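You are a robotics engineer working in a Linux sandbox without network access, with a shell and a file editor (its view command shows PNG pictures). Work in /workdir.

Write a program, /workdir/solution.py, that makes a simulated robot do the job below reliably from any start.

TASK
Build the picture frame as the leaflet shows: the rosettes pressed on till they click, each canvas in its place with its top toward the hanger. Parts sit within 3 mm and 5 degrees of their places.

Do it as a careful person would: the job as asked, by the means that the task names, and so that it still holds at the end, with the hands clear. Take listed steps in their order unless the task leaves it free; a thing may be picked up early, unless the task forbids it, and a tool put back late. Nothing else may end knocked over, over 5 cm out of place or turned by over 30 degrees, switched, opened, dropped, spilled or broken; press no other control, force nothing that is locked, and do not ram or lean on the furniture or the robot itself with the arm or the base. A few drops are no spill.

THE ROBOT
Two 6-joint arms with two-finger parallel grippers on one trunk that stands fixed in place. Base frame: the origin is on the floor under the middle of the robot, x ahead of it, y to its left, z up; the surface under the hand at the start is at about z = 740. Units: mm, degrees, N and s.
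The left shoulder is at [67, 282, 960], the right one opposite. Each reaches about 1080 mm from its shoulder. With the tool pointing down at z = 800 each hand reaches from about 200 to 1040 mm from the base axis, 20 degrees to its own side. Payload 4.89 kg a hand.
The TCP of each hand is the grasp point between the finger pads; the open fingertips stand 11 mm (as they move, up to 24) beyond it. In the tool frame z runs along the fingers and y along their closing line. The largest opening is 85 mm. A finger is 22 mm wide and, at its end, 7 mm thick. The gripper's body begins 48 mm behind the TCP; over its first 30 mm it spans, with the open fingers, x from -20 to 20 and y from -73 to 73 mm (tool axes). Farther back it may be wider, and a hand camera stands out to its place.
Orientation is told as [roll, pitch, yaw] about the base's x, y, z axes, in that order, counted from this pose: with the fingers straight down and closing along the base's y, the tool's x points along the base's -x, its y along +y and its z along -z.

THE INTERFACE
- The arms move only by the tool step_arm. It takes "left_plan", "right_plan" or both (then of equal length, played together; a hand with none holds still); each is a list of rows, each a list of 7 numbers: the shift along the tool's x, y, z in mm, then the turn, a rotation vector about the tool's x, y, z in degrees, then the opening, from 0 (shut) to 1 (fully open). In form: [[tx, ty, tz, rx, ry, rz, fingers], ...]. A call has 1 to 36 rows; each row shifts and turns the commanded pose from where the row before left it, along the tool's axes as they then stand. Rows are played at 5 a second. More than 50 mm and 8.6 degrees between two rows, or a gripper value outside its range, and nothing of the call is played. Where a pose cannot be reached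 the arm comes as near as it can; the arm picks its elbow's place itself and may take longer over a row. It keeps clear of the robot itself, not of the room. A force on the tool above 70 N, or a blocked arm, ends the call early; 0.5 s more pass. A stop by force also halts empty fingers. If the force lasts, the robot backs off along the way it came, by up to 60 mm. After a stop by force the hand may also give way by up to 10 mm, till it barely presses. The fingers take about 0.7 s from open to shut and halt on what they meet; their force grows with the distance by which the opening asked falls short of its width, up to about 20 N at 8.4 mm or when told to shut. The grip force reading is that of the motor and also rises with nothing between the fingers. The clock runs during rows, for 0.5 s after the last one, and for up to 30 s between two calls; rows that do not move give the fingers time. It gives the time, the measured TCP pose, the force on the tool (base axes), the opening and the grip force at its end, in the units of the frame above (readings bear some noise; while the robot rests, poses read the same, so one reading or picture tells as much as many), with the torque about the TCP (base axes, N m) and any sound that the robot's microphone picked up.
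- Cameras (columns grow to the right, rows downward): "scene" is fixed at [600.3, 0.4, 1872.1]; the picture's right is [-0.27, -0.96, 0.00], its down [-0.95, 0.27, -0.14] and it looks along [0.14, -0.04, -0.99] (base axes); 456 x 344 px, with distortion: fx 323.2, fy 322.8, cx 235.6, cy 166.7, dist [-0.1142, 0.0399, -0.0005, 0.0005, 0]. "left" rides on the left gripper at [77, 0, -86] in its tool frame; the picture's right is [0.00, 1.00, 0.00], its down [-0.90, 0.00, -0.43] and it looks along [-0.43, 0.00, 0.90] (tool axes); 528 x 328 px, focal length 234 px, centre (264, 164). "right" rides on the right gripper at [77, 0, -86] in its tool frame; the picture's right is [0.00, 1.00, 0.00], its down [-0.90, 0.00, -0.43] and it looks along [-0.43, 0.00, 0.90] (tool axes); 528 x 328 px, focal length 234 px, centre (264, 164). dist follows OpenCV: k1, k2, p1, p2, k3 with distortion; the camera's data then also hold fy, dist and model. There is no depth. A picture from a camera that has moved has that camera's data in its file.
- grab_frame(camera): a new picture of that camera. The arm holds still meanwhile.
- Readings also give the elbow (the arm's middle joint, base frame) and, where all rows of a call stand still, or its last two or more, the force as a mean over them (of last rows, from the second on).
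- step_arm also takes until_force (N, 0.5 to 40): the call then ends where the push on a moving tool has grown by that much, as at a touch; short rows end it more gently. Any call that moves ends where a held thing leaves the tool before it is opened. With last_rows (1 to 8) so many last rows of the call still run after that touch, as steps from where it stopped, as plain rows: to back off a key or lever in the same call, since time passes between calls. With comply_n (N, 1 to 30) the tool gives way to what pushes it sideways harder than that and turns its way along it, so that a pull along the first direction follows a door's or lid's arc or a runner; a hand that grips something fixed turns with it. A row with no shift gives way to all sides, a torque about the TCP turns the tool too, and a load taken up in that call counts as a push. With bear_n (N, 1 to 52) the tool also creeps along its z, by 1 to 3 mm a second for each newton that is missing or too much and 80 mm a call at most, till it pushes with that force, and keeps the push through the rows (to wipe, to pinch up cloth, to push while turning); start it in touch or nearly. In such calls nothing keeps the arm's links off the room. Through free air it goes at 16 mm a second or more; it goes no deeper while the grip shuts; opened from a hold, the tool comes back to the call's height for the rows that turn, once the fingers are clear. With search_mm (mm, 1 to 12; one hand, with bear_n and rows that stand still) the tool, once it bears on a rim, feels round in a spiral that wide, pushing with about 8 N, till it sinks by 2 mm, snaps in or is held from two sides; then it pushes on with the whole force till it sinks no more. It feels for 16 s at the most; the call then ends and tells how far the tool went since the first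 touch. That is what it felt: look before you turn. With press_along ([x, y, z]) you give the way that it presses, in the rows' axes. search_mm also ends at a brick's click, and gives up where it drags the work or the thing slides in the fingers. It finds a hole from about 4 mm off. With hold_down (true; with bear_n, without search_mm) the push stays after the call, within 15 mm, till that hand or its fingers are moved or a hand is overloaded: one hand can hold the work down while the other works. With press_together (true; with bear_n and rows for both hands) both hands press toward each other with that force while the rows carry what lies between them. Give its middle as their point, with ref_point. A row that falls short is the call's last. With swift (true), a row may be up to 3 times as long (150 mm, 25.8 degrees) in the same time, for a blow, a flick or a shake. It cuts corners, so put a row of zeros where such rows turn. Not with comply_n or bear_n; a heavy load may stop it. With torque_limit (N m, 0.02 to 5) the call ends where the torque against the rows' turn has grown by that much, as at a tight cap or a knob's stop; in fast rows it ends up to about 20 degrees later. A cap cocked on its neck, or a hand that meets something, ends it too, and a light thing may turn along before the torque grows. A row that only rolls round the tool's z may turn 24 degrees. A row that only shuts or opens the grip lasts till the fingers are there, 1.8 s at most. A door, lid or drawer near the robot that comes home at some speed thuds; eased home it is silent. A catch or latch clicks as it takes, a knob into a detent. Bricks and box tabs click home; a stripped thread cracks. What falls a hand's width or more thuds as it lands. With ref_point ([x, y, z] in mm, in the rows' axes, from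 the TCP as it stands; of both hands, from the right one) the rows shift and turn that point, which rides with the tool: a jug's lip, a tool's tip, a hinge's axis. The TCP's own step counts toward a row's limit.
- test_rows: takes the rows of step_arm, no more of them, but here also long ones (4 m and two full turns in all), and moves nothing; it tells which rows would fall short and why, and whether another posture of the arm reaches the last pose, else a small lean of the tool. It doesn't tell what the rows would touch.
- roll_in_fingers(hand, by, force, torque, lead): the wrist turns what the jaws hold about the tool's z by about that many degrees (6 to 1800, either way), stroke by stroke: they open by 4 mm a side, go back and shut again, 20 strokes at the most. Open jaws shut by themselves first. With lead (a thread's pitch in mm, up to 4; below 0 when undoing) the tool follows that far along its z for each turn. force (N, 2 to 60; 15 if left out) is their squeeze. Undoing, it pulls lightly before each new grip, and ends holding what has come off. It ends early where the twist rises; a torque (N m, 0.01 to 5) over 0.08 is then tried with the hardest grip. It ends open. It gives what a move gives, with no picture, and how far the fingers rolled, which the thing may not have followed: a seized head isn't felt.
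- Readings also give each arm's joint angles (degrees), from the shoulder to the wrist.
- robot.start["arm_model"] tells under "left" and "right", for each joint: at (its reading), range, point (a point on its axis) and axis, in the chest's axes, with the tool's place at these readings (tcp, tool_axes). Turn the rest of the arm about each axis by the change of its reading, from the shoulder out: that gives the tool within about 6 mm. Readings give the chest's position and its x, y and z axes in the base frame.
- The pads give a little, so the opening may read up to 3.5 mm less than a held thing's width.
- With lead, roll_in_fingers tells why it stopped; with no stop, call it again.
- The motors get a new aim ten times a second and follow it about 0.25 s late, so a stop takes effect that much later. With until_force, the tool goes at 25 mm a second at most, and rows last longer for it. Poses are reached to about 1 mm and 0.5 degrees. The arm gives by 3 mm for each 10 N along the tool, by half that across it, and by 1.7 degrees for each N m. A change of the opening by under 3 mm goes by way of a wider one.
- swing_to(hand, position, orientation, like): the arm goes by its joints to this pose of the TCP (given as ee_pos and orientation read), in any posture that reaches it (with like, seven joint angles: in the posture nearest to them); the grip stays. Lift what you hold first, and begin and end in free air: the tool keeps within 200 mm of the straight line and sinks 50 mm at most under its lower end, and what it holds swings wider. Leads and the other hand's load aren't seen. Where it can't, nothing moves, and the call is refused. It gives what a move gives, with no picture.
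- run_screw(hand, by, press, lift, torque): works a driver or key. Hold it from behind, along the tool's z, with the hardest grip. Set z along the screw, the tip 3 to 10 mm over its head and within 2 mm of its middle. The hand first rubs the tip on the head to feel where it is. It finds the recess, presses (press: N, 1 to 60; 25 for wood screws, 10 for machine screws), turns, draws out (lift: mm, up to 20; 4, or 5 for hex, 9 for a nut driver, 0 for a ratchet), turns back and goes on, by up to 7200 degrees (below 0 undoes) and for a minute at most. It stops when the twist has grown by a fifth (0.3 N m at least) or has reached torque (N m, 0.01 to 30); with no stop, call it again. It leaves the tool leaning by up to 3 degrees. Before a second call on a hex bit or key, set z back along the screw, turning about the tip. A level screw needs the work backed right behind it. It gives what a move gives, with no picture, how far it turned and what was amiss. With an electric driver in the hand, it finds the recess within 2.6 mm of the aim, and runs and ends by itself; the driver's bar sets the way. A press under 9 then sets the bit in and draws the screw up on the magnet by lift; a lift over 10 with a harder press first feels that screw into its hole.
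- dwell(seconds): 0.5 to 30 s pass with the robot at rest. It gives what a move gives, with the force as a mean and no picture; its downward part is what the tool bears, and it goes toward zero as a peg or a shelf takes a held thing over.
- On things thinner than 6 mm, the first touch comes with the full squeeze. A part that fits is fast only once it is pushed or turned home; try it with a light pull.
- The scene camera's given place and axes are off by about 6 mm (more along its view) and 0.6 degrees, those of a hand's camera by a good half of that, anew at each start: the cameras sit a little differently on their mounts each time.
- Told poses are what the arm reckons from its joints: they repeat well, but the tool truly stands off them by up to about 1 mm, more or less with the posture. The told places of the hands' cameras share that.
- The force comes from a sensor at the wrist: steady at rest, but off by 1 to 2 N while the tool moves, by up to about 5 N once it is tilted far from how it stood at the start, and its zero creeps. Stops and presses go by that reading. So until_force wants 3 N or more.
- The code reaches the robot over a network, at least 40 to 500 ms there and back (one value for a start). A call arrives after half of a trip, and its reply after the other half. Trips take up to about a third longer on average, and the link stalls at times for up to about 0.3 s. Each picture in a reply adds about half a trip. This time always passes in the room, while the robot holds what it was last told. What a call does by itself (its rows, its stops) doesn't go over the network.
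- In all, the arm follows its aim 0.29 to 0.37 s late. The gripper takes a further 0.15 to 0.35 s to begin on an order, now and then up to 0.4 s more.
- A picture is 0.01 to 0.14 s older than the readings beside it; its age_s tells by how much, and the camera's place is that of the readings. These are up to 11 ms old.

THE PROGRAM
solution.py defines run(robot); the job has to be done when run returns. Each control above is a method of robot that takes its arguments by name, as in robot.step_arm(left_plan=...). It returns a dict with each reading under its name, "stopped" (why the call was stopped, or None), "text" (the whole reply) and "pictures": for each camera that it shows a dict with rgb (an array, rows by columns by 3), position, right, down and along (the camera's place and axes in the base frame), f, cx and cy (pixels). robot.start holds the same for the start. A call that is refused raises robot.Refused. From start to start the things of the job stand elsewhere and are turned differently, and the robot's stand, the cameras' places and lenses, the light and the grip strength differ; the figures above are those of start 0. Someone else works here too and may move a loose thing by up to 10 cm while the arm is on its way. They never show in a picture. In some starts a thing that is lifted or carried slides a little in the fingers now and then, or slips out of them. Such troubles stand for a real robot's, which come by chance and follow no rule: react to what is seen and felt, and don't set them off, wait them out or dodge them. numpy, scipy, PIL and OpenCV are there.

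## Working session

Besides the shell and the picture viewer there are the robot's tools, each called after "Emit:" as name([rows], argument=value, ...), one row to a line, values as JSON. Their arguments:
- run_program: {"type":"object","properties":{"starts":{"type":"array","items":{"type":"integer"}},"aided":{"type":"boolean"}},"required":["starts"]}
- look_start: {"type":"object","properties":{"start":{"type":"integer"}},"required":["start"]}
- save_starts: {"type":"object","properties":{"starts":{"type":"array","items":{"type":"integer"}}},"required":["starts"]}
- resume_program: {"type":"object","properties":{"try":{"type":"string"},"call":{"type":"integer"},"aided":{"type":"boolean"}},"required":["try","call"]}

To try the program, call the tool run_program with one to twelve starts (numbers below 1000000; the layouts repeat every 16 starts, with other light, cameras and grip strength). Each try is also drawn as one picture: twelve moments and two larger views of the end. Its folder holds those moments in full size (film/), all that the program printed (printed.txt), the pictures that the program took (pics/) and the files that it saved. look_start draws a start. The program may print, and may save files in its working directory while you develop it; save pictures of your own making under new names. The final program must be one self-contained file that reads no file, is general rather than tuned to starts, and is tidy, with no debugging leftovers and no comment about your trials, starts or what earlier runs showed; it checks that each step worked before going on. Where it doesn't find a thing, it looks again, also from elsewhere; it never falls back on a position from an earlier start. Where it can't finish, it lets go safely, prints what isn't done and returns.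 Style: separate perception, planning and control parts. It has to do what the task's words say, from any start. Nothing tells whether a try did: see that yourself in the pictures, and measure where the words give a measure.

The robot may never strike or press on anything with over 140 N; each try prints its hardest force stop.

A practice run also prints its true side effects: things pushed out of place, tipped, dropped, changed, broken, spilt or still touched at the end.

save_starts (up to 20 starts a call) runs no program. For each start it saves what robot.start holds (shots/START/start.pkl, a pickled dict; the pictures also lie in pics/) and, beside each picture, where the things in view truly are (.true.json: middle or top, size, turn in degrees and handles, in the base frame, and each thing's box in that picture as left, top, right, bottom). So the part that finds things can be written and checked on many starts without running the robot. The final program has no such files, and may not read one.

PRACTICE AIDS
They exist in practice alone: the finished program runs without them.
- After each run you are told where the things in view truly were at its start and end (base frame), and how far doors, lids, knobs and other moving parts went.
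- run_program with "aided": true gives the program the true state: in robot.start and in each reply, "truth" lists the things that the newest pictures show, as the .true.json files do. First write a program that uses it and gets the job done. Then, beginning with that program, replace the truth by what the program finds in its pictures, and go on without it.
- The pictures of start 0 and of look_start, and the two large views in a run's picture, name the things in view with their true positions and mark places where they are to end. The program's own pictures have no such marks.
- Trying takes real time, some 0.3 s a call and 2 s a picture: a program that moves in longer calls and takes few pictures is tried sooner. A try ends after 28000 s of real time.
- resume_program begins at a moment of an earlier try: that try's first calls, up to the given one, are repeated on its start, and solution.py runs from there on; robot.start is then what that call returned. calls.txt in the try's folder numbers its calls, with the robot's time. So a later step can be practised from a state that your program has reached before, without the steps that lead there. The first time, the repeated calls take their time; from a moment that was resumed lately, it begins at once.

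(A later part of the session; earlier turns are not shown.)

```bash
cd /workdir && sed -n 431,830p src/c_perception.py
```

```text
            points = apply(board, ring)
            if view.sees(points.reshape(-1, 3)).all():
                colours = tints(sample(view.smooth, view.project(points)), view.camera.table_colour)
                peaks.append(np.median(np.ptp(colours[..., 1] - colours[..., 2], axis=0)))
        evidence.append(np.median(peaks) if peaks else 0.0)
    return evidence[0] - evidence[1]


def look_template(kind, yaw, step):
    """A zero-mean picture of a part with a rim of table, and the area that it covers."""
    half = np.array(kind.size[:2]) / 2 + (3 if kind.motif else 10)
    extent = np.ceil(abs(turn("z", yaw)[:2, :2]) @ half / step)
    x, y = np.meshgrid(*(np.arange(-2 * n, 2 * n + 1) * step / 2 for n in extent))
    x, y = np.moveaxis(np.dstack([x, y]) @ turn("z", yaw)[:2, :2], 2, 0)
    picture = tints(cv2.GaussianBlur(look_from_above(kind, x, y), (0, 0), 1.3)[::2, ::2], GREEN)
    area = ((abs(x) <= half[0]) & (abs(y) <= half[1]))[::2, ::2]
    return (picture - picture[area].mean(0)) * area[..., None], area.astype(np.float32)


def match_look(image, step, kind, yaws):
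    """For each pixel of a map of tints, the best likeness to a part that lies there, and its yaw."""
    stack = np.dstack([image, (image ** 2).sum(2)])
    best, best_yaw = np.zeros(image.shape[:2], np.float32), np.zeros(image.shape[:2])
    for yaw in yaws:
        template, area = look_template(kind, yaw, step)
        match = sum(cv2.filter2D(image[..., c], -1, template[..., c]) for c in range(3))
        sums = cv2.filter2D(stack, -1, area)
        energy = np.maximum(sums[..., 3] - (sums[..., :3] ** 2).sum(2) / area.sum(), 1e-6)
        own = (template ** 2).sum()
        score = match / np.sqrt(own * np.maximum(energy, 0.3 * own)) * np.minimum(1, 4 * own / energy)
        best_yaw[score > best] = yaw
        best = np.maximum(best, score)
    return best, best_yaw


class TableMap:
    """Some views laid together into one picture of the table from above."""
    STEP = 2.0
    PLANE = TABLE_Z + 12

    def __init__(self, views, low=(560, -740), high=(1240, 740)):
        self.low = np.array(low, float)
        x, y = np.meshgrid(*(np.arange(a, b, self.STEP) for a, b in zip(low, high)))
        self.points = np.dstack([x, y, np.full_like(x, self.PLANE)])
        warped = [self._warp(view) for view in views]
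        self._learn_table_colours(views, warped)
        total = sum(weight for _, weight in warped)
        self.seen = total > 0
        self.image = sum(tints(colours, view.camera.table_colour) * weight[..., None]
                         for view, (colours, weight) in zip(views, warped)) / (total[..., None] + 1e-30)
        self.image = self.image.astype(np.float32)
        self.bare = (self.seen & (abs(self.image[..., 1:]) < 0.2).all(2)).astype(np.uint8)

    @classmethod
    def around(cls, views, place):
        return cls(views, place[:2, 3] - 300, place[:2, 3] + 300)

    def _warp(self, view):
        pixels = view.project(self.points)
        inset = sample(cv2.distanceTransform(view.free_pixels(), cv2.DIST_L2, 3), pixels)
        span = np.linalg.norm(self.points - view.eye[:3, 3], axis=2)
        return sample(view.smooth, pixels), (np.minimum(inset / 12, 1) ** 3 * (300 / span) ** 16)

    def _learn_table_colours(self, views, warped):
        middle = (self.points[..., 0] > 660) & (self.points[..., 0] < 1060) & (abs(self.points[..., 1]) < 560)
        for camera in (view.camera for view in views):
            if camera.table_colour is None:
                colours = np.vstack([colours[(weight > 0) & middle]
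                                     for view, (colours, weight) in zip(views, warped) if view.camera is camera])
                greenness = (colours[:, 1] + 1) / (colours[:, 0] + 1)
                camera.table_colour = np.median(colours[greenness >= np.percentile(greenness, 35)], axis=0)

    @cached_property
    def _coarse(self):
        return cv2.pyrDown(self.image)

    @cached_property
    def _extent(self):
        disc = cv2.getStructuringElement(cv2.MORPH_ELLIPSE, (9, 9))
        _, labels, stats, _ = cv2.connectedComponentsWithStats(cv2.morphologyEx(self.bare, cv2.MORPH_OPEN, disc))
        areas = np.r_[0, stats[1:, cv2.CC_STAT_AREA]]
        patches = cv2.findNonZero((areas[labels] >= 0.2 * areas.max()).astype(np.uint8))
        return cv2.fillConvexPoly(np.zeros_like(self.bare), cv2.convexHull(patches), 1) > 0

    @cached_property
    def leaflet(self):
        """The leaflet, found as a strip of its width in the back half that does not look like table."""
        odd, points = colour_misfit(self._coarse, 0), self.points[::2, ::2]
        allowed = self._extent[::2, ::2] & (points[..., 0] > np.median(self.points[self._extent][:, 0]))
        grid = 2 * self.STEP * np.dstack(np.meshgrid(np.arange(-20, 21), np.arange(-62, 63)))
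        fits = []
        for yaw in range(-20, 21):
            x, y = np.moveaxis(grid @ turn("z", yaw)[:2, :2], 2, 0)
            paper = (x > 0) & (x < 30) & (abs(y) < Leaflet.HALF_WIDTH)
            rim = (abs(x) < 30) & (abs(y) < Leaflet.HALF_WIDTH + 30) & ~paper
            scores = cv2.filter2D(odd, -1, paper / paper.sum() - rim / rim.sum())[allowed]
            fits.append((scores.max(), *points[allowed][scores.argmax(), :2], TABLE_Z, yaw))
        return Leaflet(level(*max(fits)[1:]))

    @cached_property
    def top(self):
        """Where the table top is."""
        return self._extent & ~self.leaflet.hides(self.points)

    def lookup(self, mask, points):
        """The values of a mask of this map at points on the table; False outside it."""
        column, row = np.moveaxis(np.rint((points[..., :2] - self.low) / self.STEP).astype(int), -1, 0)
        inside = (row >= 0) & (row < mask.shape[0]) & (column >= 0) & (column < mask.shape[1])
        return inside & mask[np.clip(row, 0, mask.shape[0] - 1), np.clip(column, 0, mask.shape[1] - 1)]

    def space_round(self, place, reach):
        """Points over the table round a place, up to the height at which a part would lie on the frame."""
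        points = np.mgrid[-reach:reach + 1:5, -reach:reach + 1:5, 7:32:8].reshape(3, -1).T + (*place[:2, 3], TABLE_Z)
        return points[self.lookup(self.top, points)]

    def find(self, kind, allowed, count):
        """Up to count best matches of a kind whose middles lie in the allowed mask."""
        swing = np.clip(np.degrees(20 / kind.size[0]), 4, 15)
        yaws = [0.0] if kind is ROSETTE else np.arange(0, kind.symmetry, swing)
        score, best_yaw = match_look(self._coarse, 2 * self.STEP, kind, yaws)
        score[~allowed[::2, ::2]] = 0
        found = []
        while len(found) < count and score.max() > 0.4:
            row, column = np.unravel_index(score.argmax(), score.shape)
            yaws = best_yaw[row, column] + swing * np.linspace(-2 / 3, 2 / 3, 5)
            found.append(self._refine(kind, 2 * row, 2 * column, yaws))
            score[self.covered_by(found[-1], 8)[::2, ::2]] = 0
            score[row, column] = 0
        return found

    def _refine(self, kind, row, column, yaws):
        half = round((np.hypot(*kind.size[:2]) / 2 + 24) / self.STEP)
        window = np.pad(self.image, ((half, half), (half, half), (0, 0)))
        window = window[row:row + 2 * half + 1, column:column + 2 * half + 1]
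        middle = slice(half - 3, half + 4)
        score, best_yaw = (grid[middle, middle] for grid in match_look(window, self.STEP, kind, yaws))
        best = np.unravel_index(score.argmax(), score.shape)
        x, y = self.low + self.STEP * np.array([column + best[1] - 3, row + best[0] - 3])
        return Part(kind, level(x, y, TABLE_Z, best_yaw[best]), float(score[best]))

    def covered_by(self, part, margin):
        local = apply(inverse(part.place), self.points)
        return (abs(local[..., :2]) < np.array(part.kind.size[:2]) / 2 + margin).all(2)


def detect(table_map, views, wanted, region, known=(), least_support=0.0):
    """Looks for so many parts of each kind in a region of a map, beside the known ones. Large things go first."""
    found = []
    for kind in sorted(wanted, key=lambda kind: -kind.size[0] * kind.size[1]):
        allowed = region.copy()
        for other in [*known, *found]:
            allowed &= ~table_map.covered_by(other, kind.size[1] / 2 - 2)
        candidates = []
        for part in table_map.find(kind, allowed, wanted[kind] + 2):
            near = sorted(views, key=lambda view: -view.sees(apply(part.place, kind.shape.corners)).sum()
                          + distance(view.eye, part.place) / 1000)[:2]
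            place, support = fit_lying(near, part, shift=8)
            if kind.motif:
                place = upright_canvas(near[0], kind, place)
            if support >= least_support:
                candidates.append(Part(kind, place, (2 * part.score + support) / 3))
        count = len(found) + wanted[kind]
        for part in sorted(candidates, key=lambda part: -part.score):
            if part.score > 0.5 and len(found) < count and table_map.lookup(allowed, part.place[:3, 3]):
                found.append(part)
                allowed &= ~table_map.covered_by(part, kind.size[1] / 2 - 2)
    return found


def upright_canvas(view, kind, place):
    """The pose of a canvas, turned half round if its picture shows the other way up."""
    return place @ level(0, 0, 0, 180) if motif_match(view, kind, place)[1] < 0 else place


# --------------------------------------------------------------------------------------
# Finding a part in any pose, also on top of others
# --------------------------------------------------------------------------------------

def colour_misfit(seen, expected):
    """From 0 for like tints to 1 for quite unlike ones. Light and shade count for less."""
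    squares = (seen - expected) ** 2 @ np.array([0.4, 1, 1], np.float32)
    return squares / (squares + 0.09)


@cache
def probes_of(kind):
    """Points of a part that show a known colour from every side, and those colours."""
    length, width, height = kind.size
    if kind.righted and not kind.upright.motif:
        points, colours = probes_of(kind.upright)
        return apply(kind.stance, points), colours
    if kind.motif:
        x, y = np.meshgrid(np.linspace(-31, 31, 10), np.linspace(-21, 21, 7))
        blurred = cv2.GaussianBlur(kind.shape.picture, (0, 0), 0.8)
        colours = sample(blurred, np.dstack([x + 33.75, y + 23.75]) / 2.5).reshape(-1, 3)
        return np.c_[x.ravel(), y.ravel(), np.full(x.size, height)], colours
    axes = [np.linspace(-half + 1.5, half - 1.5, count)
            for half, count in ((length / 2, 5 if kind is ROSETTE else 14), (width / 2, 5 if kind is ROSETTE else 3))]
    points = np.array(list(itertools.product(*axes, (1.5, height - 1.5))))
    points = points[within(points, kind.shape.boxes)]
    return points, np.tile(np.float32(kind.shape.patches[0][0]), (len(points), 1))


class Surprise:
    """One view at half its size, set against what the table with some known bodies should look like."""

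    def __init__(self, view, bodies, table_map):
        self.view = view
        free = view.free_pixels()[::2, ::2] > 0
        pixels = 2 * np.indices(free.shape)[::-1].reshape(2, -1).T
        rays = np.c_[(pixels - view.centre) / view.focal, np.ones(len(pixels))]
        eye, ways = view.eye[:3, 3], rays @ view.eye[:3, :3].T
        ground = eye + ways * (table_map.PLANE - eye[2]) / np.minimum(ways[:, 2:], -1e-3)
        self.free = free & table_map.lookup(table_map.top, ground).reshape(free.shape)
        self.seen = tints(cv2.pyrDown(view.smooth), view.camera.table_colour)
        expected, self.depth = self._render(rays, bodies)
        self.misfit = colour_misfit(self.seen, view.camera.tints_of(cv2.GaussianBlur(expected, (0, 0), 0.6)))

    def _render(self, rays, bodies):
        size = self.free.shape
        colours, depth = np.full((*size, 3), GREEN, np.float32), np.full(size, np.inf)
        for shape, place in bodies:
            eye = inverse(place) @ self.view.eye
            ways = rays @ eye[:3, :3].T
            aimed = np.isfinite(first_hits(eye[:3, 3], ways, shape.corners[None, [0, -1]]))
            hits = np.full(len(rays), np.inf)
            hits[aimed] = first_hits(eye[:3, 3], ways[aimed], shape.boxes)
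            nearest = hits.reshape(size) < depth
            depth[nearest] = hits.reshape(size)[nearest]
            points = 0.999 * (eye[:3, 3] + np.minimum(hits, 1e4)[:, None] * ways).reshape(*size, 3)
            paint(colours, shape, np.where(nearest, points[..., 0], 1e4), points[..., 1])
        return colours, depth

    def locate(self, points):
        """The pixels of points, and whether the points would show there."""
        local = apply(inverse(self.view.eye), points)
        pixels = np.rint((local[..., :2] / np.maximum(local[..., 2:], 1) * self.view.focal + self.view.centre) / 2)
        index = tuple(np.clip(pixels[..., 1 - i], 0, self.free.shape[i] - 1).astype(int) for i in (0, 1))
        return index, self.free[index] & (local[..., 2] < self.depth[index] + 2)

    def gains(self, points, colours):
        """How much better these colours at these points explain the picture, and which of the points show."""
        index, shown = self.locate(points)
        return (self.misfit[index] - colour_misfit(self.seen[index], self.view.camera.tints_of(colours))) * shown, shown


def clearance(kind, place, bodies):
    """By how much a part at that pose floats over the table and the bodies; below zero if it is sunk in them."""
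    inner = np.array(kind.size[:2]) / 2 - 2.5
    points = kind.shape.edges[0]
    points = apply(place, np.c_[np.clip(points[:, :2], -inner, inner), points[:, 2]])
    overhead, drops = points * (1, 1, 0) + (TABLE_Z + 100) * UP, [np.full(len(points), 100.0)]
    for shape, other in bodies:
        drops.append(first_hits(apply(inverse(other), overhead), np.tile(-other[2, :3], (len(points), 1)), shape.boxes))
    return (points[:, 2] - overhead[:, 2] + np.min(drops, 0)).min()


def fit_tilted(views, kind, place, occluders, slide):
    """Refines a part in all directions. Returns its pose and the support for it."""
    middle = pose((0, 0, kind.size[2] / 2))
    swing, roll = (np.degrees(4 / size) for size in kind.size[:2])
    spin = ROSETTE.symmetry / 2 if kind.upright is ROSETTE else 0
    for ranges in ((slide, 2.5, 3, 0, 0, spin), (0, 1, 1.5, roll, swing, swing), (slide, 1, 1, 0, 0, 0)):
        fit = fit_bodies(views, [(kind.shape, place)], place @ middle, ranges, (slide, 3, 3, 3, 3, 5), occluders)
        place = fit.motion @ place
    if kind.righted and kind.upright is ROSETTE:
        alike = (place @ kind.stance @ level(0, 0, 0, angle) @ inverse(kind.stance) for angle in range(0, 360, 2))
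        place = min(alike, key=tilt_of)
    return place, fit.support


def hole_doubt(views, part, occluders):
    """From 0 to 1: whether a rosette lacks a dark hole where its underside should be, or has one on its top."""
    place, evidence = part.place @ part.kind.stance, []
    middles = np.array([(0, 0, 0), *circle(1.2, 6), *circle(2.4, 12)])
    targets = middles[:, None] + np.vstack([circle(1.2, 4), circle(5.5, 12)])
    for view in views:
        sight = apply(inverse(place), view.eye[:3, 3])
        facing = sight[2] / np.linalg.norm(sight)
        points = apply(place, targets + (0, 0, 10 * (facing > 0)))
        if abs(facing) > 0.6 and view.sees(points[0], occluders).all():
            brightness = sample(view.smooth, view.project(points))[..., :2].sum(2)
            contrast = (brightness[:, :4].mean(1) / (brightness[:, 4:].min(1) + 1)).min()
            evidence.append(np.clip(np.sign(facing) * (0.78 - contrast) / 0.2, 0, 1))
    return np.mean(evidence) if evidence else 0.0


class Search:
    """Looks in some views for a part that the known bodies do not account for."""

    def __init__(self, views, bodies, table_map):
        self.views, self.bodies = views, bodies
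        self.surprises = [Surprise(view, bodies, table_map) for view in views]

    def presence(self, kind, place):
        """From -1 to 1: whether the colours speak for a part at that pose. It is 0 if little of it would show."""
        points, colours = probes_of(kind)
        gains, shown = np.hstack([surprise.gains(apply(place, points), colours) for surprise in self.surprises])
        return gains.sum() / shown.sum() if shown.sum() >= len(points) / 5 else 0.0

    def colour_scores(self, kind, places):
        """For many poses, how much a part in each of them would explain of the pictures."""
        probes, colours = probes_of(kind)
        scores = []
        for batch in np.array_split(places, len(places) // 1000 + 1):
            points = np.einsum("nij,kj->nki", batch[:, :3, :3], probes) + batch[:, None, :3, 3]
            gain = np.mean([surprise.gains(points, colours)[0].mean(1) for surprise in self.surprises], 0)
            scores.append(gain - 0.02 * np.maximum(TABLE_Z - points[..., 2].min(1), 0))
        return np.concatenate(scores)

    def likely_poses(self, kind, middles, count):
        """The level poses, with their middles at some of the given points, for which the colours speak most."""
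        odd, shown = 0, 0
        for surprise in self.surprises:
            index, visible = surprise.locate(middles)
            odd, shown = odd + surprise.misfit[index] * visible, shown + visible
        oddness = odd / np.maximum(shown, 2)
        middles = middles[np.argsort(-oddness)[:np.clip((oddness > 0.3).sum(), 1, 3000)]]
        swing = ROSETTE.symmetry if kind is ROSETTE else np.clip(np.degrees(24 / kind.size[0]), 5, 18)
        places = twists(np.array([(x, y, z - kind.size[2] / 2, 0, 0, yaw)
                                  for x, y, z in middles for yaw in np.arange(0, kind.symmetry, swing)]))
        scores = self.colour_scores(kind, places)
        for _ in range(count):
            best = places[scores.argmax()]
            yield best
            scores[(abs(apply(inverse(best), places[:, :3, 3])[:, :2]) < np.array(kind.size[:2]) / 2 + 5).all(1)] = -1

    def climb(self, kind, place):
        """Moves a pose to where the colours speak most for it, by trying ever closer clouds of poses round it."""
        random = np.random.default_rng(0)
        swing = 0 if kind is ROSETTE else np.clip(np.degrees(20 / kind.size[0]), 5, 12)
        spread = np.array([max(4, kind.size[0] / 20), 4, 5, swing if kind.upright.motif else 0, swing, swing])
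        for _ in range(12):
            steps = random.normal(size=(400, 6)) * spread
            best = steps[np.argsort(-self.colour_scores(kind, place @ twists(steps)))[:40]]
            place, spread = place @ twist(best.mean(0)), 1.2 * best.std(0)
        return place

    def stance_fits(self, part):
        """Fits of a part on each of its faces, lying flat on what is under it or leaning on something."""
        middle, is_round = apply(part.place, (0, 0, part.kind.size[2] / 2)), part.kind.upright is ROSETTE
        bodies = [body for body in self.bodies if distance(body[1], part.place) < 350]
        swing, slide = 24 if is_round else 6, max(4, part.kind.size[0] / 10)
        for kind in stances_of(part.kind.upright):
            for yaw in range(0, 360, 360 if not kind.righted else 45 if is_round else 180):
                flat = level(*middle[:2], TABLE_Z, yaw_of(part.place) + yaw)
                height = -clearance(kind, flat, bodies)
                for guess in (flat, raised(flat, height)) if height > 1 else (flat,):
                    yield Part(kind, *fit_lying(self.views, Part(kind, guess), bodies, 7, swing, slide))
                if height > 1 or part.is_stray:
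                    guess = part.place @ level(0, 0, (part.kind.size[2] - kind.size[2]) / 2, yaw)
                    guess = raised(guess, max(0, -clearance(kind, guess, bodies) - 3))
                    place, support = fit_tilted(self.views, kind, guess, bodies, slide)
                    yield Part(kind, place, support - 0.08)

    def implausibility(self, part):
        """How badly a part floats or is sunk in something. It may have knocked one loose thing aside."""
        def misfit(bodies):
            return 0.08 * max(0, abs(clearance(part.kind, part.place, bodies)) - 2)

        near = [body for body in self.bodies if distance(body[1], part.place) < 350]
        costs = [misfit(near)]
        for i, (shape, place) in enumerate(near):
            if costs[0] > 0.12 and shape is not BOARD.shape and place[2, 3] < TABLE_Z + 1:
                costs.append(0.12 + misfit(near[:i] + near[i + 1:]))
        return min(costs)

    def rated(self, fit):
        """A fit whose score also tells whether a part can lie like that, and whether the colours agree."""
        score = fit.score - self.implausibility(fit)
        score += 0.4 * (self.presence(fit.kind, fit.place) - 0.3) - 0.03 * (fit.kind.righted is not None)
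        if fit.kind.upright is ROSETTE:
            score -= 0.4 * hole_doubt(self.views, fit, self.bodies)
        return replace(fit, score=score)

    def lie_of(self, part):
        """How a part that may have fallen lies."""
        return max(map(self.rated, self.stance_fits(part)), key=lambda fit: fit.score)

    def strays(self, kind, middles):
        """The ways in which a part of that kind seems to lie with its middle near one of some points."""
        looks = stances_of(kind)[::2] if kind.motif else (kind,)
        guesses = [Part(look, self.climb(look, place))
                   for look in looks for place in self.likely_poses(look, middles, 3)]
        presences = [self.presence(guess.kind, guess.place) for guess in guesses]
        least = max(0.1, *presences) / 2
        return [self.lie_of(guess) for guess, presence in zip(guesses, presences) if presence > least]


def best_of(fits, least_score):
    """The best of some fits if it is good enough, as a list of one or none."""
    return sorted((fit for fit in fits if fit.score > least_score), key=lambda fit: fit.score)[-1:]
```

```bash
cd /workdir && cat src/f_job.py
```

```text
# ======================================================================================
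# The job
# ======================================================================================

SURVEY_TARGETS = ((790, 430), (790, 130), (980, 130), (980, 430))
SURVEY_VIEWS = ((345, 0), (320, 25), (330, -25))            # span and yaw, in turn
CALIBRATION_VIEWS = ((220, 0, 0), (160, 50, 0), (160, 95, 0), (160, 135, 0), (160, 0, -30), (160, -45, 0),
                     (160, -90, -25), (160, -135, 0))     # span, yaw and pitch
SEARCH_VIEWS = ((320, 0), (240, 100), (240, -100))          # span and yaw
CLOSE_VIEWS = ((170, 0), (170, 100), (170, -100))
LEAST_SUPPORT = 0.42
FAINT_SUPPORT = 0.3     # enough for a part that lies upright where it is expected; a dazzled camera shows few edges
PATIENCE = 16           # so many carries or searches in a row may fail to add a part to the frame


class Eyes:
    """Takes the hands round for pictures and keeps the layout up to date."""

    def __init__(self, hands):
        self.hands = hands
        self.layout = None
        self.survey_views = itertools.cycle(SURVEY_VIEWS)

    def views_from(self, hand, viewpoints):
        views = []
        for tool in viewpoints:
            if tool is not None:
                hand.travel(tool, MAX_OPENING)
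                views.append(hand.look())
        return views

    def views_round(self, hand, place, spans_and_yaws):
        target = np.r_[place[:2, 3], TABLE_Z]
        return self.views_from(hand, [hand.arm.viewpoint(target, span, yaw * hand.arm.side)
                                      for span, yaw in spans_and_yaws])

    def survey(self):
        """Pictures of the whole table, from other places than the last time."""
        views, (span, yaw) = [], next(self.survey_views)
        for name in ("left", "right"):
            hand = self.hands.use(name)
            targets = [np.array([x, y * hand.arm.side, TABLE_Z]) for x, y in SURVEY_TARGETS]
            views += self.views_from(hand, [hand.arm.viewpoint(target, span, yaw) for target in targets])
        return views

    def find_board(self, views, table_map):
        """Finds the board and its hanger, and learns from it how the cameras sit. Returns its pose."""
        found = detect(table_map, views, {BOARD: 1}, table_map.top)
        if not found:
            raise Setback("the board is not to be seen")
        board, close_views = found[0].place, []
        for name in ("right", "left"):
            hand = self.hands.use(name)
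            target = board[:3, 3] + (-30, 50 * hand.arm.side, 0)
            own_views = self.views_from(hand, [hand.arm.viewpoint(target, span, yaw * hand.arm.side, pitch)
                                               for span, yaw, pitch in CALIBRATION_VIEWS])
            board = calibrate(own_views, board)
            if board is None:
                raise Setback(f"the {name} camera's views of the board do not agree")
            close_views += own_views
        hanger = hanger_side(close_views, board)
        if abs(hanger) < 0.1:
            raise Setback("the hanger is not to be seen")
        return board @ level(0, 0, 0, 0 if hanger > 0 else 180)

    def get_ready(self):
        views = self.survey()
        rough_map = TableMap(views)
        for hand in self.hands:
            hand.arm.leaflet = rough_map.leaflet
        self.layout = Layout(self.find_board(views, rough_map), TableMap(views))
        self.look_for_parts(views, self.layout.table_map)
        for part in self.layout.loose:
            part.doubtful = False

    # ---- loose parts -------------------------------------------------------------------

    def search(self, views, bodies):
        return Search(views, bodies, self.layout.table_map)

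    def look_for_parts(self, views, table_map, least_support=0.0):
        """Looks for the missing parts on the table, and forgets those that neither show nor lie under another."""
        layout, unseen = self.layout, []
        if layout.loose:
            search = self.search(views, layout.frame())
            unseen = [part for part in layout.loose if search.presence(part.kind, part.place) < -0.15]
            layout.loose = [part for part in layout.loose if part not in unseen]
        region = table_map.seen & layout.table_map.lookup(layout.table_map.top, table_map.points)
        layout.loose += detect(table_map, views, layout.missing(), region, [Part(BOARD, layout.board), *layout.loose],
                               least_support)
        for part in unseen:
            if layout.missing()[part.kind.upright] and any(other.covers(part) for other in layout.loose):
                layout.loose.append(part)

    def look_for_strays(self, views, place, reach):
        """Looks for the missing parts of the present step in any pose, also on top of other things."""
        layout = self.layout
        for kind in layout.lacking():
            middles = layout.table_map.space_round(place, reach)
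            layout.loose += best_of(self.search(views, layout.bodies()).strays(kind, middles), 0.3)

    def examine(self, part):
        """Looks closely at a part that may have fallen over."""
        layout = self.layout
        views = self.views_round(self.hands.nearest(part.place), part.place, CLOSE_VIEWS)
        layout.loose.remove(part)
        if views:
            search = self.search(views, layout.bodies())
            fits = [search.lie_of(part)]
            if fits[0].score < 0.7:
                fits += search.strays(part.kind.upright, layout.table_map.space_round(part.place, 50))
            layout.loose += [replace(fit, doubtful=False) for fit in best_of(fits, FAINT_SUPPORT)
                             if fit.score > LEAST_SUPPORT or not fit.is_stray]

    def look_near(self, hand, place):
        """Looks afresh round a place, and from more sides as long as something is missing."""
        views = []
        for span_and_yaw in SEARCH_VIEWS:
            views += self.views_round(hand, place, [span_and_yaw])
            if views:
                self.look_for_parts(views, TableMap.around(views, place), 0.55)
                if not self.layout.missing():
                    return
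        if views:
            for slot in self.layout.open_slots():
                if self.layout.missing()[slot.kind] and slot.kind is not ROSETTE:
                    self.sees_in_place(views, slot)
            self.look_for_strays(views, place, 200)

    def follow_hints(self):
        """Looks closely wherever the fixed camera seems to show a part that is lacking."""
        layout, overview = self.layout, TableMap([self.hands.overview()])
        for kind in layout.lacking():
            allowed = layout.table_map.top & overview.seen
            for known in [Part(BOARD, layout.board), *layout.loose]:
                allowed &= ~overview.covered_by(known, 15)
            for hint in overview.find(kind, allowed, layout.missing()[kind] + 2):
                if not layout.missing()[kind]:
                    break
                views = self.views_round(self.hands.nearest(hint.place), hint.place, CLOSE_VIEWS[:2])
                if views:
                    self.look_for_parts(views, TableMap.around(views, hint.place), FAINT_SUPPORT)

    def look_everywhere(self):
        views = self.survey()
        self.look_for_parts(views, TableMap(views))
        if self.layout.lacking():
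            self.follow_hints()
        if self.layout.lacking():
            self.look_near(self.hands.active, self.layout.board)
            self.look_for_strays(views, self.layout.board, 750)

    def sight_part(self, hand, part, shift):
        """Checks that a part lies where it was, and refines its place. Clear edges outweigh doubtful colours."""
        view, others = hand.look(), self.layout.near(part.place, without=part)
        place, support = fit_lying([view], part, others, shift)
        if support < LEAST_SUPPORT or self.search([view], others).presence(part.kind, place) < 0.1 - 0.35 * support:
            self.layout.loose.remove(part)
            raise Setback(f"the {part.kind.name} is not where it was")
        part.place = place
        if part.kind.motif and motif_match(view, part.kind, place)[1] < -0.2:
            part.place = place @ level(0, 0, 0, 180)
            raise Setback(f"the {part.kind.name} lies the other way up")

    def sight_load(self, hand, keen=True, occluders=()):
        """Looks how the load sits in the fingers. Returns the view."""
        hand.check_load()
        load, view = hand.load, hand.look()
        held, support = track_held(view, load.kind, load.held, keen, occluders)
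        if support > 0.35:
            load.held = held
        return view

    # ---- the frame ---------------------------------------------------------------------

    def fit_board(self, views, board, occluders=(), shift=4.0):
        """The board's pose near a guess, and its support. Canvases have too much play to count."""
        bodies = shifted(self.layout.frame(), board @ inverse(self.layout.board))
        return fit_frame(views, [body for body in bodies if body[0].picture is None],
                         [*occluders, *(body for body in bodies if body[0].picture is not None)], shift)

    def sight_frame(self, views, occluders=()):
        """Refines where the frame stands."""
        layout = self.layout
        board, support = self.fit_board(views, layout.board, occluders)
        if support < 0.55:
            wide_board, wide_support = self.fit_board(views, layout.board, occluders, 12)
            if wide_support > max(0.55, support + 0.15):
                board, support = wide_board, wide_support
        if support < 0.35:
            raise FrameLost("the board is not where it was")
        layout.board = board

    def sight_spine(self, view, occluders):
        """Refines where the long divider stands in its groove."""
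        layout = self.layout
        place, support = fit_fitted([view], LONG_DIVIDER, layout.board @ layout.fitted[SPINE],
                                    [*occluders, *layout.frame(without=SPINE)], play=0.25)
        if support > 0.5:
            layout.fitted[SPINE] = inverse(layout.board) @ place

    def find_frame(self, hand):
        """Looks for the frame, as far as it is built, round the place where it was."""
        layout = self.layout
        views = self.views_round(hand, layout.board, ((345, 0), (345, 70)))
        table_map = TableMap.around(views, layout.board)
        kind = replace(BOARD, mounted=tuple((slot.kind.shape, place) for slot, place in layout.fitted.items()))
        guesses = [layout.board]
        for part in table_map.find(kind, table_map.seen, 1):
            swing = wrap(yaw_of(part.place) - yaw_of(layout.board), 180)
            guesses.append(level(*part.place[:3, 3], yaw_of(layout.board) + swing))
        board, support = max((self.fit_board(views, guess, shift=10) for guess in guesses), key=lambda fit: fit[1])
        if support < LEAST_SUPPORT:
            raise FrameLost("the board is not to be seen")
        layout.board = board

    def sees_in_place(self, views, slot):
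        """Whether the slot's part shows in it, the right way up. If so, it is noted as fitted."""
        layout, kind = self.layout, slot.kind
        others = layout.frame(without=slot)
        place, support = fit_fitted(views, kind, layout.seat(slot), others)
        if kind.motif:
            alike, upright = np.mean([motif_match(view, kind, place) for view in views], 0)
            seen = upright > 0 and support > (0.25 if alike > 0.7 else LEAST_SUPPORT)
        else:
            seen = support > LEAST_SUPPORT
        seen = (seen and distance(place, layout.board @ slot.seat) < 3.6
                and self.search(views, others).presence(kind, place) > 0)
        if seen:
            layout.fitted[slot] = inverse(layout.board) @ place
        return seen

    def check_slots(self, views, slots):
        """Strikes a part off the fitted ones if it does not show in its slot. A rosette's click is proof enough."""
        for slot in slots:
            if not self.sees_in_place(views, slot) and slot.kind is not ROSETTE:
                del self.layout.fitted[slot]
                raise Setback(f"the {slot.label} does not show in its place")

    def inspect(self, hand):
        """A last look at the finished picture."""
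        views = self.views_round(hand, self.layout.board, ((210, 0), (210, 100)))
        self.sight_frame(views)
        self.check_slots(views, STEPS[-1])


class Job:
    """Plans and carries until the frame is built."""

    def __init__(self, robot):
        self.hands = Hands(robot)
        self.eyes = Eyes(self.hands)
        self.planner = None
        self.done = False

    @property
    def layout(self):
        return self.eyes.layout

    # ---- one carry ---------------------------------------------------------------------

    def pick(self, hand, move):
        part, grip = move.part, move.grip
        hand.travel(raised(move.source @ grip.approach, APPROACH), grip.width + move.slack)
        self.eyes.sight_part(hand, part, 6)
        goal = move.source @ grip.approach
        hand.follow([raised(goal, 28)], stride=10)
        hand.follow([goal], stride=5, until_force=8)
        self.eyes.sight_part(hand, part, 3)
        if abs(hand.tool[2, 3] - goal[2, 3]) > 2.5 or distance(hand.tool, move.source @ grip.approach) > 3.5:
            raise Setback(f"the fingers did not get round the {part.kind.name}")
        hand.set_opening(0)
        hand.load = Load.taken(part.kind, grip, inverse(hand.tool) @ move.source)
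        self.layout.loose.remove(part)
        if not hand.is_holding:
            hand.let_go(move.slack)
            raise Setback(f"the fingers missed the {part.kind.name}")
        hand.rise(15)
        hand.check_load()

    def put_down(self, hand, spot):
        """Sets the load on the table. One that touches too early at two spots hangs askew, and is let go there."""
        kind = hand.load.kind
        hand.travel(raised(spot, CARRY_HEIGHT - TABLE_Z) @ inverse(hand.load.held))
        if not kind.righted:
            self.eyes.sight_load(hand)
        goal = spot @ inverse(hand.load.held)
        if not hand.follow([raised(goal, 25), raised(goal, 4)], stride=5, until_force=6):
            hand.lower(goal[2, 3] - 2)
        hand.check_load()
        if apply(hand.tool, hand_points(hand.load.width))[:, 2].min() > TABLE_Z + kind.size[2] + 2:
            hand.load.early_touches += 1
            if hand.load.early_touches > 1:
                hand.let_go(WIDE_SLACK)
            raise Setback(f"the {kind.name} touches down too early")
        middle = apply(spot, (0, 0, kind.size[2] / 2))
        place = level(*middle[:2], TABLE_Z, yaw_of(spot))
        self.layout.loose.append(Part(kind, place, doubtful=not kind.upright.motif))
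        hand.let_go(NARROW_SLACK)

    def put_back(self, hand, attitude=pose()):
        """Sets the load on the nearest free spot of the table."""
        spot = self.planner.resting_spot(hand.arm, hand.load, hand.tool, attitude)
        if spot is None:
            raise Setback(f"there is no room for the {hand.load.kind.name}")
        self.put_down(hand, spot)

    def turn_over(self, hand, grip):
        """Sets a fallen part down a turn nearer to upright."""
        kind = hand.load.kind
        if kind.upright is ROSETTE:
            self.put_back(hand, tipped(kind, grip))
        else:
            self.put_back(self.hands.hand_over(self.planner.handover(hand.arm, kind, grip)))

    def height_over_seat(self, hand, slot, points=None):
        """How high the load stands over its seat, at the pads or at the highest of some of its points."""
        points = [hand.load.pinch] if points is None else points
        height = apply(inverse(self.layout.seat(slot)) @ hand.tool @ hand.load.held, points)[:, 2].max()
        return height - slot.kind.release_height

    def is_seated(self, hand, slot):
        """Whether the load has gone all the way down, at the pads and at its ends."""
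        if self.height_over_seat(hand, slot) > 8:
            return False
        self.eyes.sight_load(hand, False, self.layout.frame())
        return (self.height_over_seat(hand, slot) < 2.3
                and self.height_over_seat(hand, slot, slot.kind.shape.corners[::2]) < 4.5)

    def slide_in(self, hand, slot, bottom):
        """Slides a divider that has caught on the edge of a pad into the groove beside it."""
        offset = (inverse(self.layout.board @ slot.seat) @ hand.tool @ hand.load.held)[1, 3]
        for shift in (-1.4, 2.6):
            if hand.is_holding and 1.0 < self.height_over_seat(hand, slot) < 4.8:
                hand.slide((shift if offset > 0 else -shift) * (hand.tool @ hand.load.held)[:3, 1])
                hand.lower(bottom)

    def set_in(self, hand, slot, aim):
        """One try to take the load straight down to its seat. Returns whether it is in."""
        kind, seat = slot.kind, self.layout.seat(slot)
        goal = seat @ aim.best @ inverse(hand.load.held)
        if not self.planner.has_room(hand.arm, goal, hand.load.width):
            raise Setback(f"the {kind.name} sits badly in the fingers")
        entry, bottom = raised(goal, kind.entry_height + 3.5), goal[2, 3] - 2.5
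        hand.clicked = False
        if hand.follow([entry], stride=5, until_force=8):
            return False
        hand.settle(entry, aim.play)
        hand.lower(bottom)
        aim.missed(*(inverse(seat) @ hand.tool @ hand.load.held)[:2, 3])
        if kind in (LONG_DIVIDER, SHORT_DIVIDER):
            self.slide_in(hand, slot, bottom)
        elif self.height_over_seat(hand, slot) > 3 and hand.is_holding and not hand.clicked:
            hand.feel_for_pegs()
        if kind is not ROSETTE:
            return self.is_seated(hand, slot)
        if not hand.clicked and hand.is_holding and self.height_over_seat(hand, slot) < 6:
            hand.lower(goal[2, 3] - 10, 25, stride=1)
        return hand.clicked

    def dip_in(self, hand, slot, attempt):
        """One try to take a canvas into its cell, corner first. Returns whether it is in."""
        paths = self.planner.dipping_paths(hand.arm, slot, hand.load)
        if not paths:
            raise Setback(f"the {slot.kind.name} sits badly in the fingers")
        path = paths[attempt % len(paths)]
        if not hand.follow(path[:2], stride=5, swing=3, until_force=8):
            hand.follow(path[2:], stride=1.5, swing=2, until_force=10)
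        return self.is_seated(hand, slot)

    def insert(self, hand, slot):
        """Takes the load to its slot and sets it in, with a fresh look after each miss."""
        kind, load, seat = slot.kind, hand.load, self.layout.seat(slot)
        hand.travel(raised(seat, CARRY_HEIGHT - seat[2, 3]) @ inverse(load.held))
        aim = Aim(0.5 if kind is SHORT_DIVIDER else 0.85)
        for attempt in range(10 if kind is SHORT_DIVIDER else 5):
            view = self.eyes.sight_load(hand)
            carried = [(kind.shape, view.tool @ load.held)]
            self.eyes.sight_frame([view], carried)
            if kind is SHORT_DIVIDER:
                self.eyes.sight_spine(view, carried)
            if self.dip_in(hand, slot, attempt) if kind.motif else self.set_in(hand, slot, aim):
                return
            hand.rise()
        raise Setback(f"the {slot.label} does not go in")

    def fit(self, hand, slot):
        """Sets the load into its slot, lets go and checks it."""
        self.insert(hand, slot)
        hand.let_go(RELEASE_SLACK if slot.kind.motif else NARROW_SLACK)
        self.layout.fitted[slot] = inverse(self.layout.board) @ self.layout.seat(slot)
        view = hand.look()
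        self.eyes.sight_frame([view])
        self.eyes.check_slots([view], [slot])

    def carry(self, move):
        hand = self.hands.use(move.arm.name)
        self.pick(hand, move)
        if move.slot:
            self.fit(hand, move.slot)
        elif move.spot is not None:
            self.put_down(hand, move.spot)
        else:
            self.turn_over(hand, move.grip)

    def drag(self, drag):
        """Draws a part or the frame along under the shut fingers."""
        hand, part = self.hands.use(drag.arm.name), drag.part
        hand.travel(raised(drag.tool, APPROACH), 0)
        if part:
            self.eyes.sight_part(hand, part, 6)
        else:
            self.eyes.sight_frame([hand.look()])
        hand.follow([raised(drag.tool, 8)], stride=5, until_force=6)
        if hand.lower(drag.tool[2, 3] - 4):
            raise Setback("the fingers found nothing to drag")
        hand.slide(drag.way)
        hand.rise(30)
        if part:
            part.place, part.doubtful = pose(drag.way) @ part.place, True
        else:
            self.eyes.find_frame(hand)

    # ---- the whole ---------------------------------------------------------------------

    def empty(self, hand):
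        """Lifts a hand clear and puts its load, if any, back on the table."""
        if not hand.is_holding:
            hand.load = None
        hand.rise()
        self.hands.use(hand.name)
        if hand.load:
            self.put_back(hand)

    def recover(self, setback):
        """Empties the hand and looks afresh at the place where things went wrong."""
        hand = self.hands.active
        place = hand.tool
        self.empty(hand)
        if self.planner:
            self.planner.shunned.append(place)
            if isinstance(setback, FrameLost):
                self.eyes.find_frame(hand)
            self.eyes.look_near(hand, place)

    def advance(self):
        """Does the next thing that has to be done."""
        if self.planner is None:
            self.eyes.get_ready()
            self.planner = Planner([hand.arm for hand in self.hands], self.layout)
        if not self.layout.open_slots():
            self.eyes.inspect(self.hands.active)
            self.done = True
            return
        if self.layout.lacking():
            self.eyes.look_everywhere()
        for part in [part for part in self.layout.loose if part.doubtful]:
            self.eyes.examine(part)
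        slots = self.layout.open_slots()
        move = self.planner.next_move(slots)
        if isinstance(move, Drag):
            self.drag(move)
        elif move:
            self.carry(move)
        elif self.planner.shunned:
            self.planner.shunned.clear()
        elif slots:
            print("no way to fetch the", slots[0].label)
            self.layout.loose = [part for part in self.layout.loose if part.kind.upright is not slots[0].kind]

    def build(self):
        setback, most_fitted, fruitless = None, 0, 0
        while not self.done and fruitless < PATIENCE:
            try:
                if setback:
                    self.recover(setback)
                setback = None
                self.advance()
            except Setback as trouble:
                print(trouble)
                setback = trouble
            fitted = len(self.layout.fitted) if self.layout else 0
            most_fitted, fruitless = max(most_fitted, fitted), 0 if fitted > most_fitted else fruitless + 1

    def finish(self):
        """Lets go of whatever is held, takes the hands clear and says what is not done."""
        hand = self.hands.active
        try:
            self.empty(hand)
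        except Setback as trouble:
            print(trouble)
            if hand.load:
                hand.lower(TABLE_Z, stride=3)
                hand.let_go(NARROW_SLACK)
        self.hands.park()
        left = [slot.label for slot in SLOTS if not self.layout or slot not in self.layout.fitted]
        print("not done: " + ", ".join(left) if left else "the frame is built")


def run(robot):
    job = Job(robot)
    try:
        job.build()
    except Exception as error:
        print("the job was broken off:", repr(error))
    job.finish()
```

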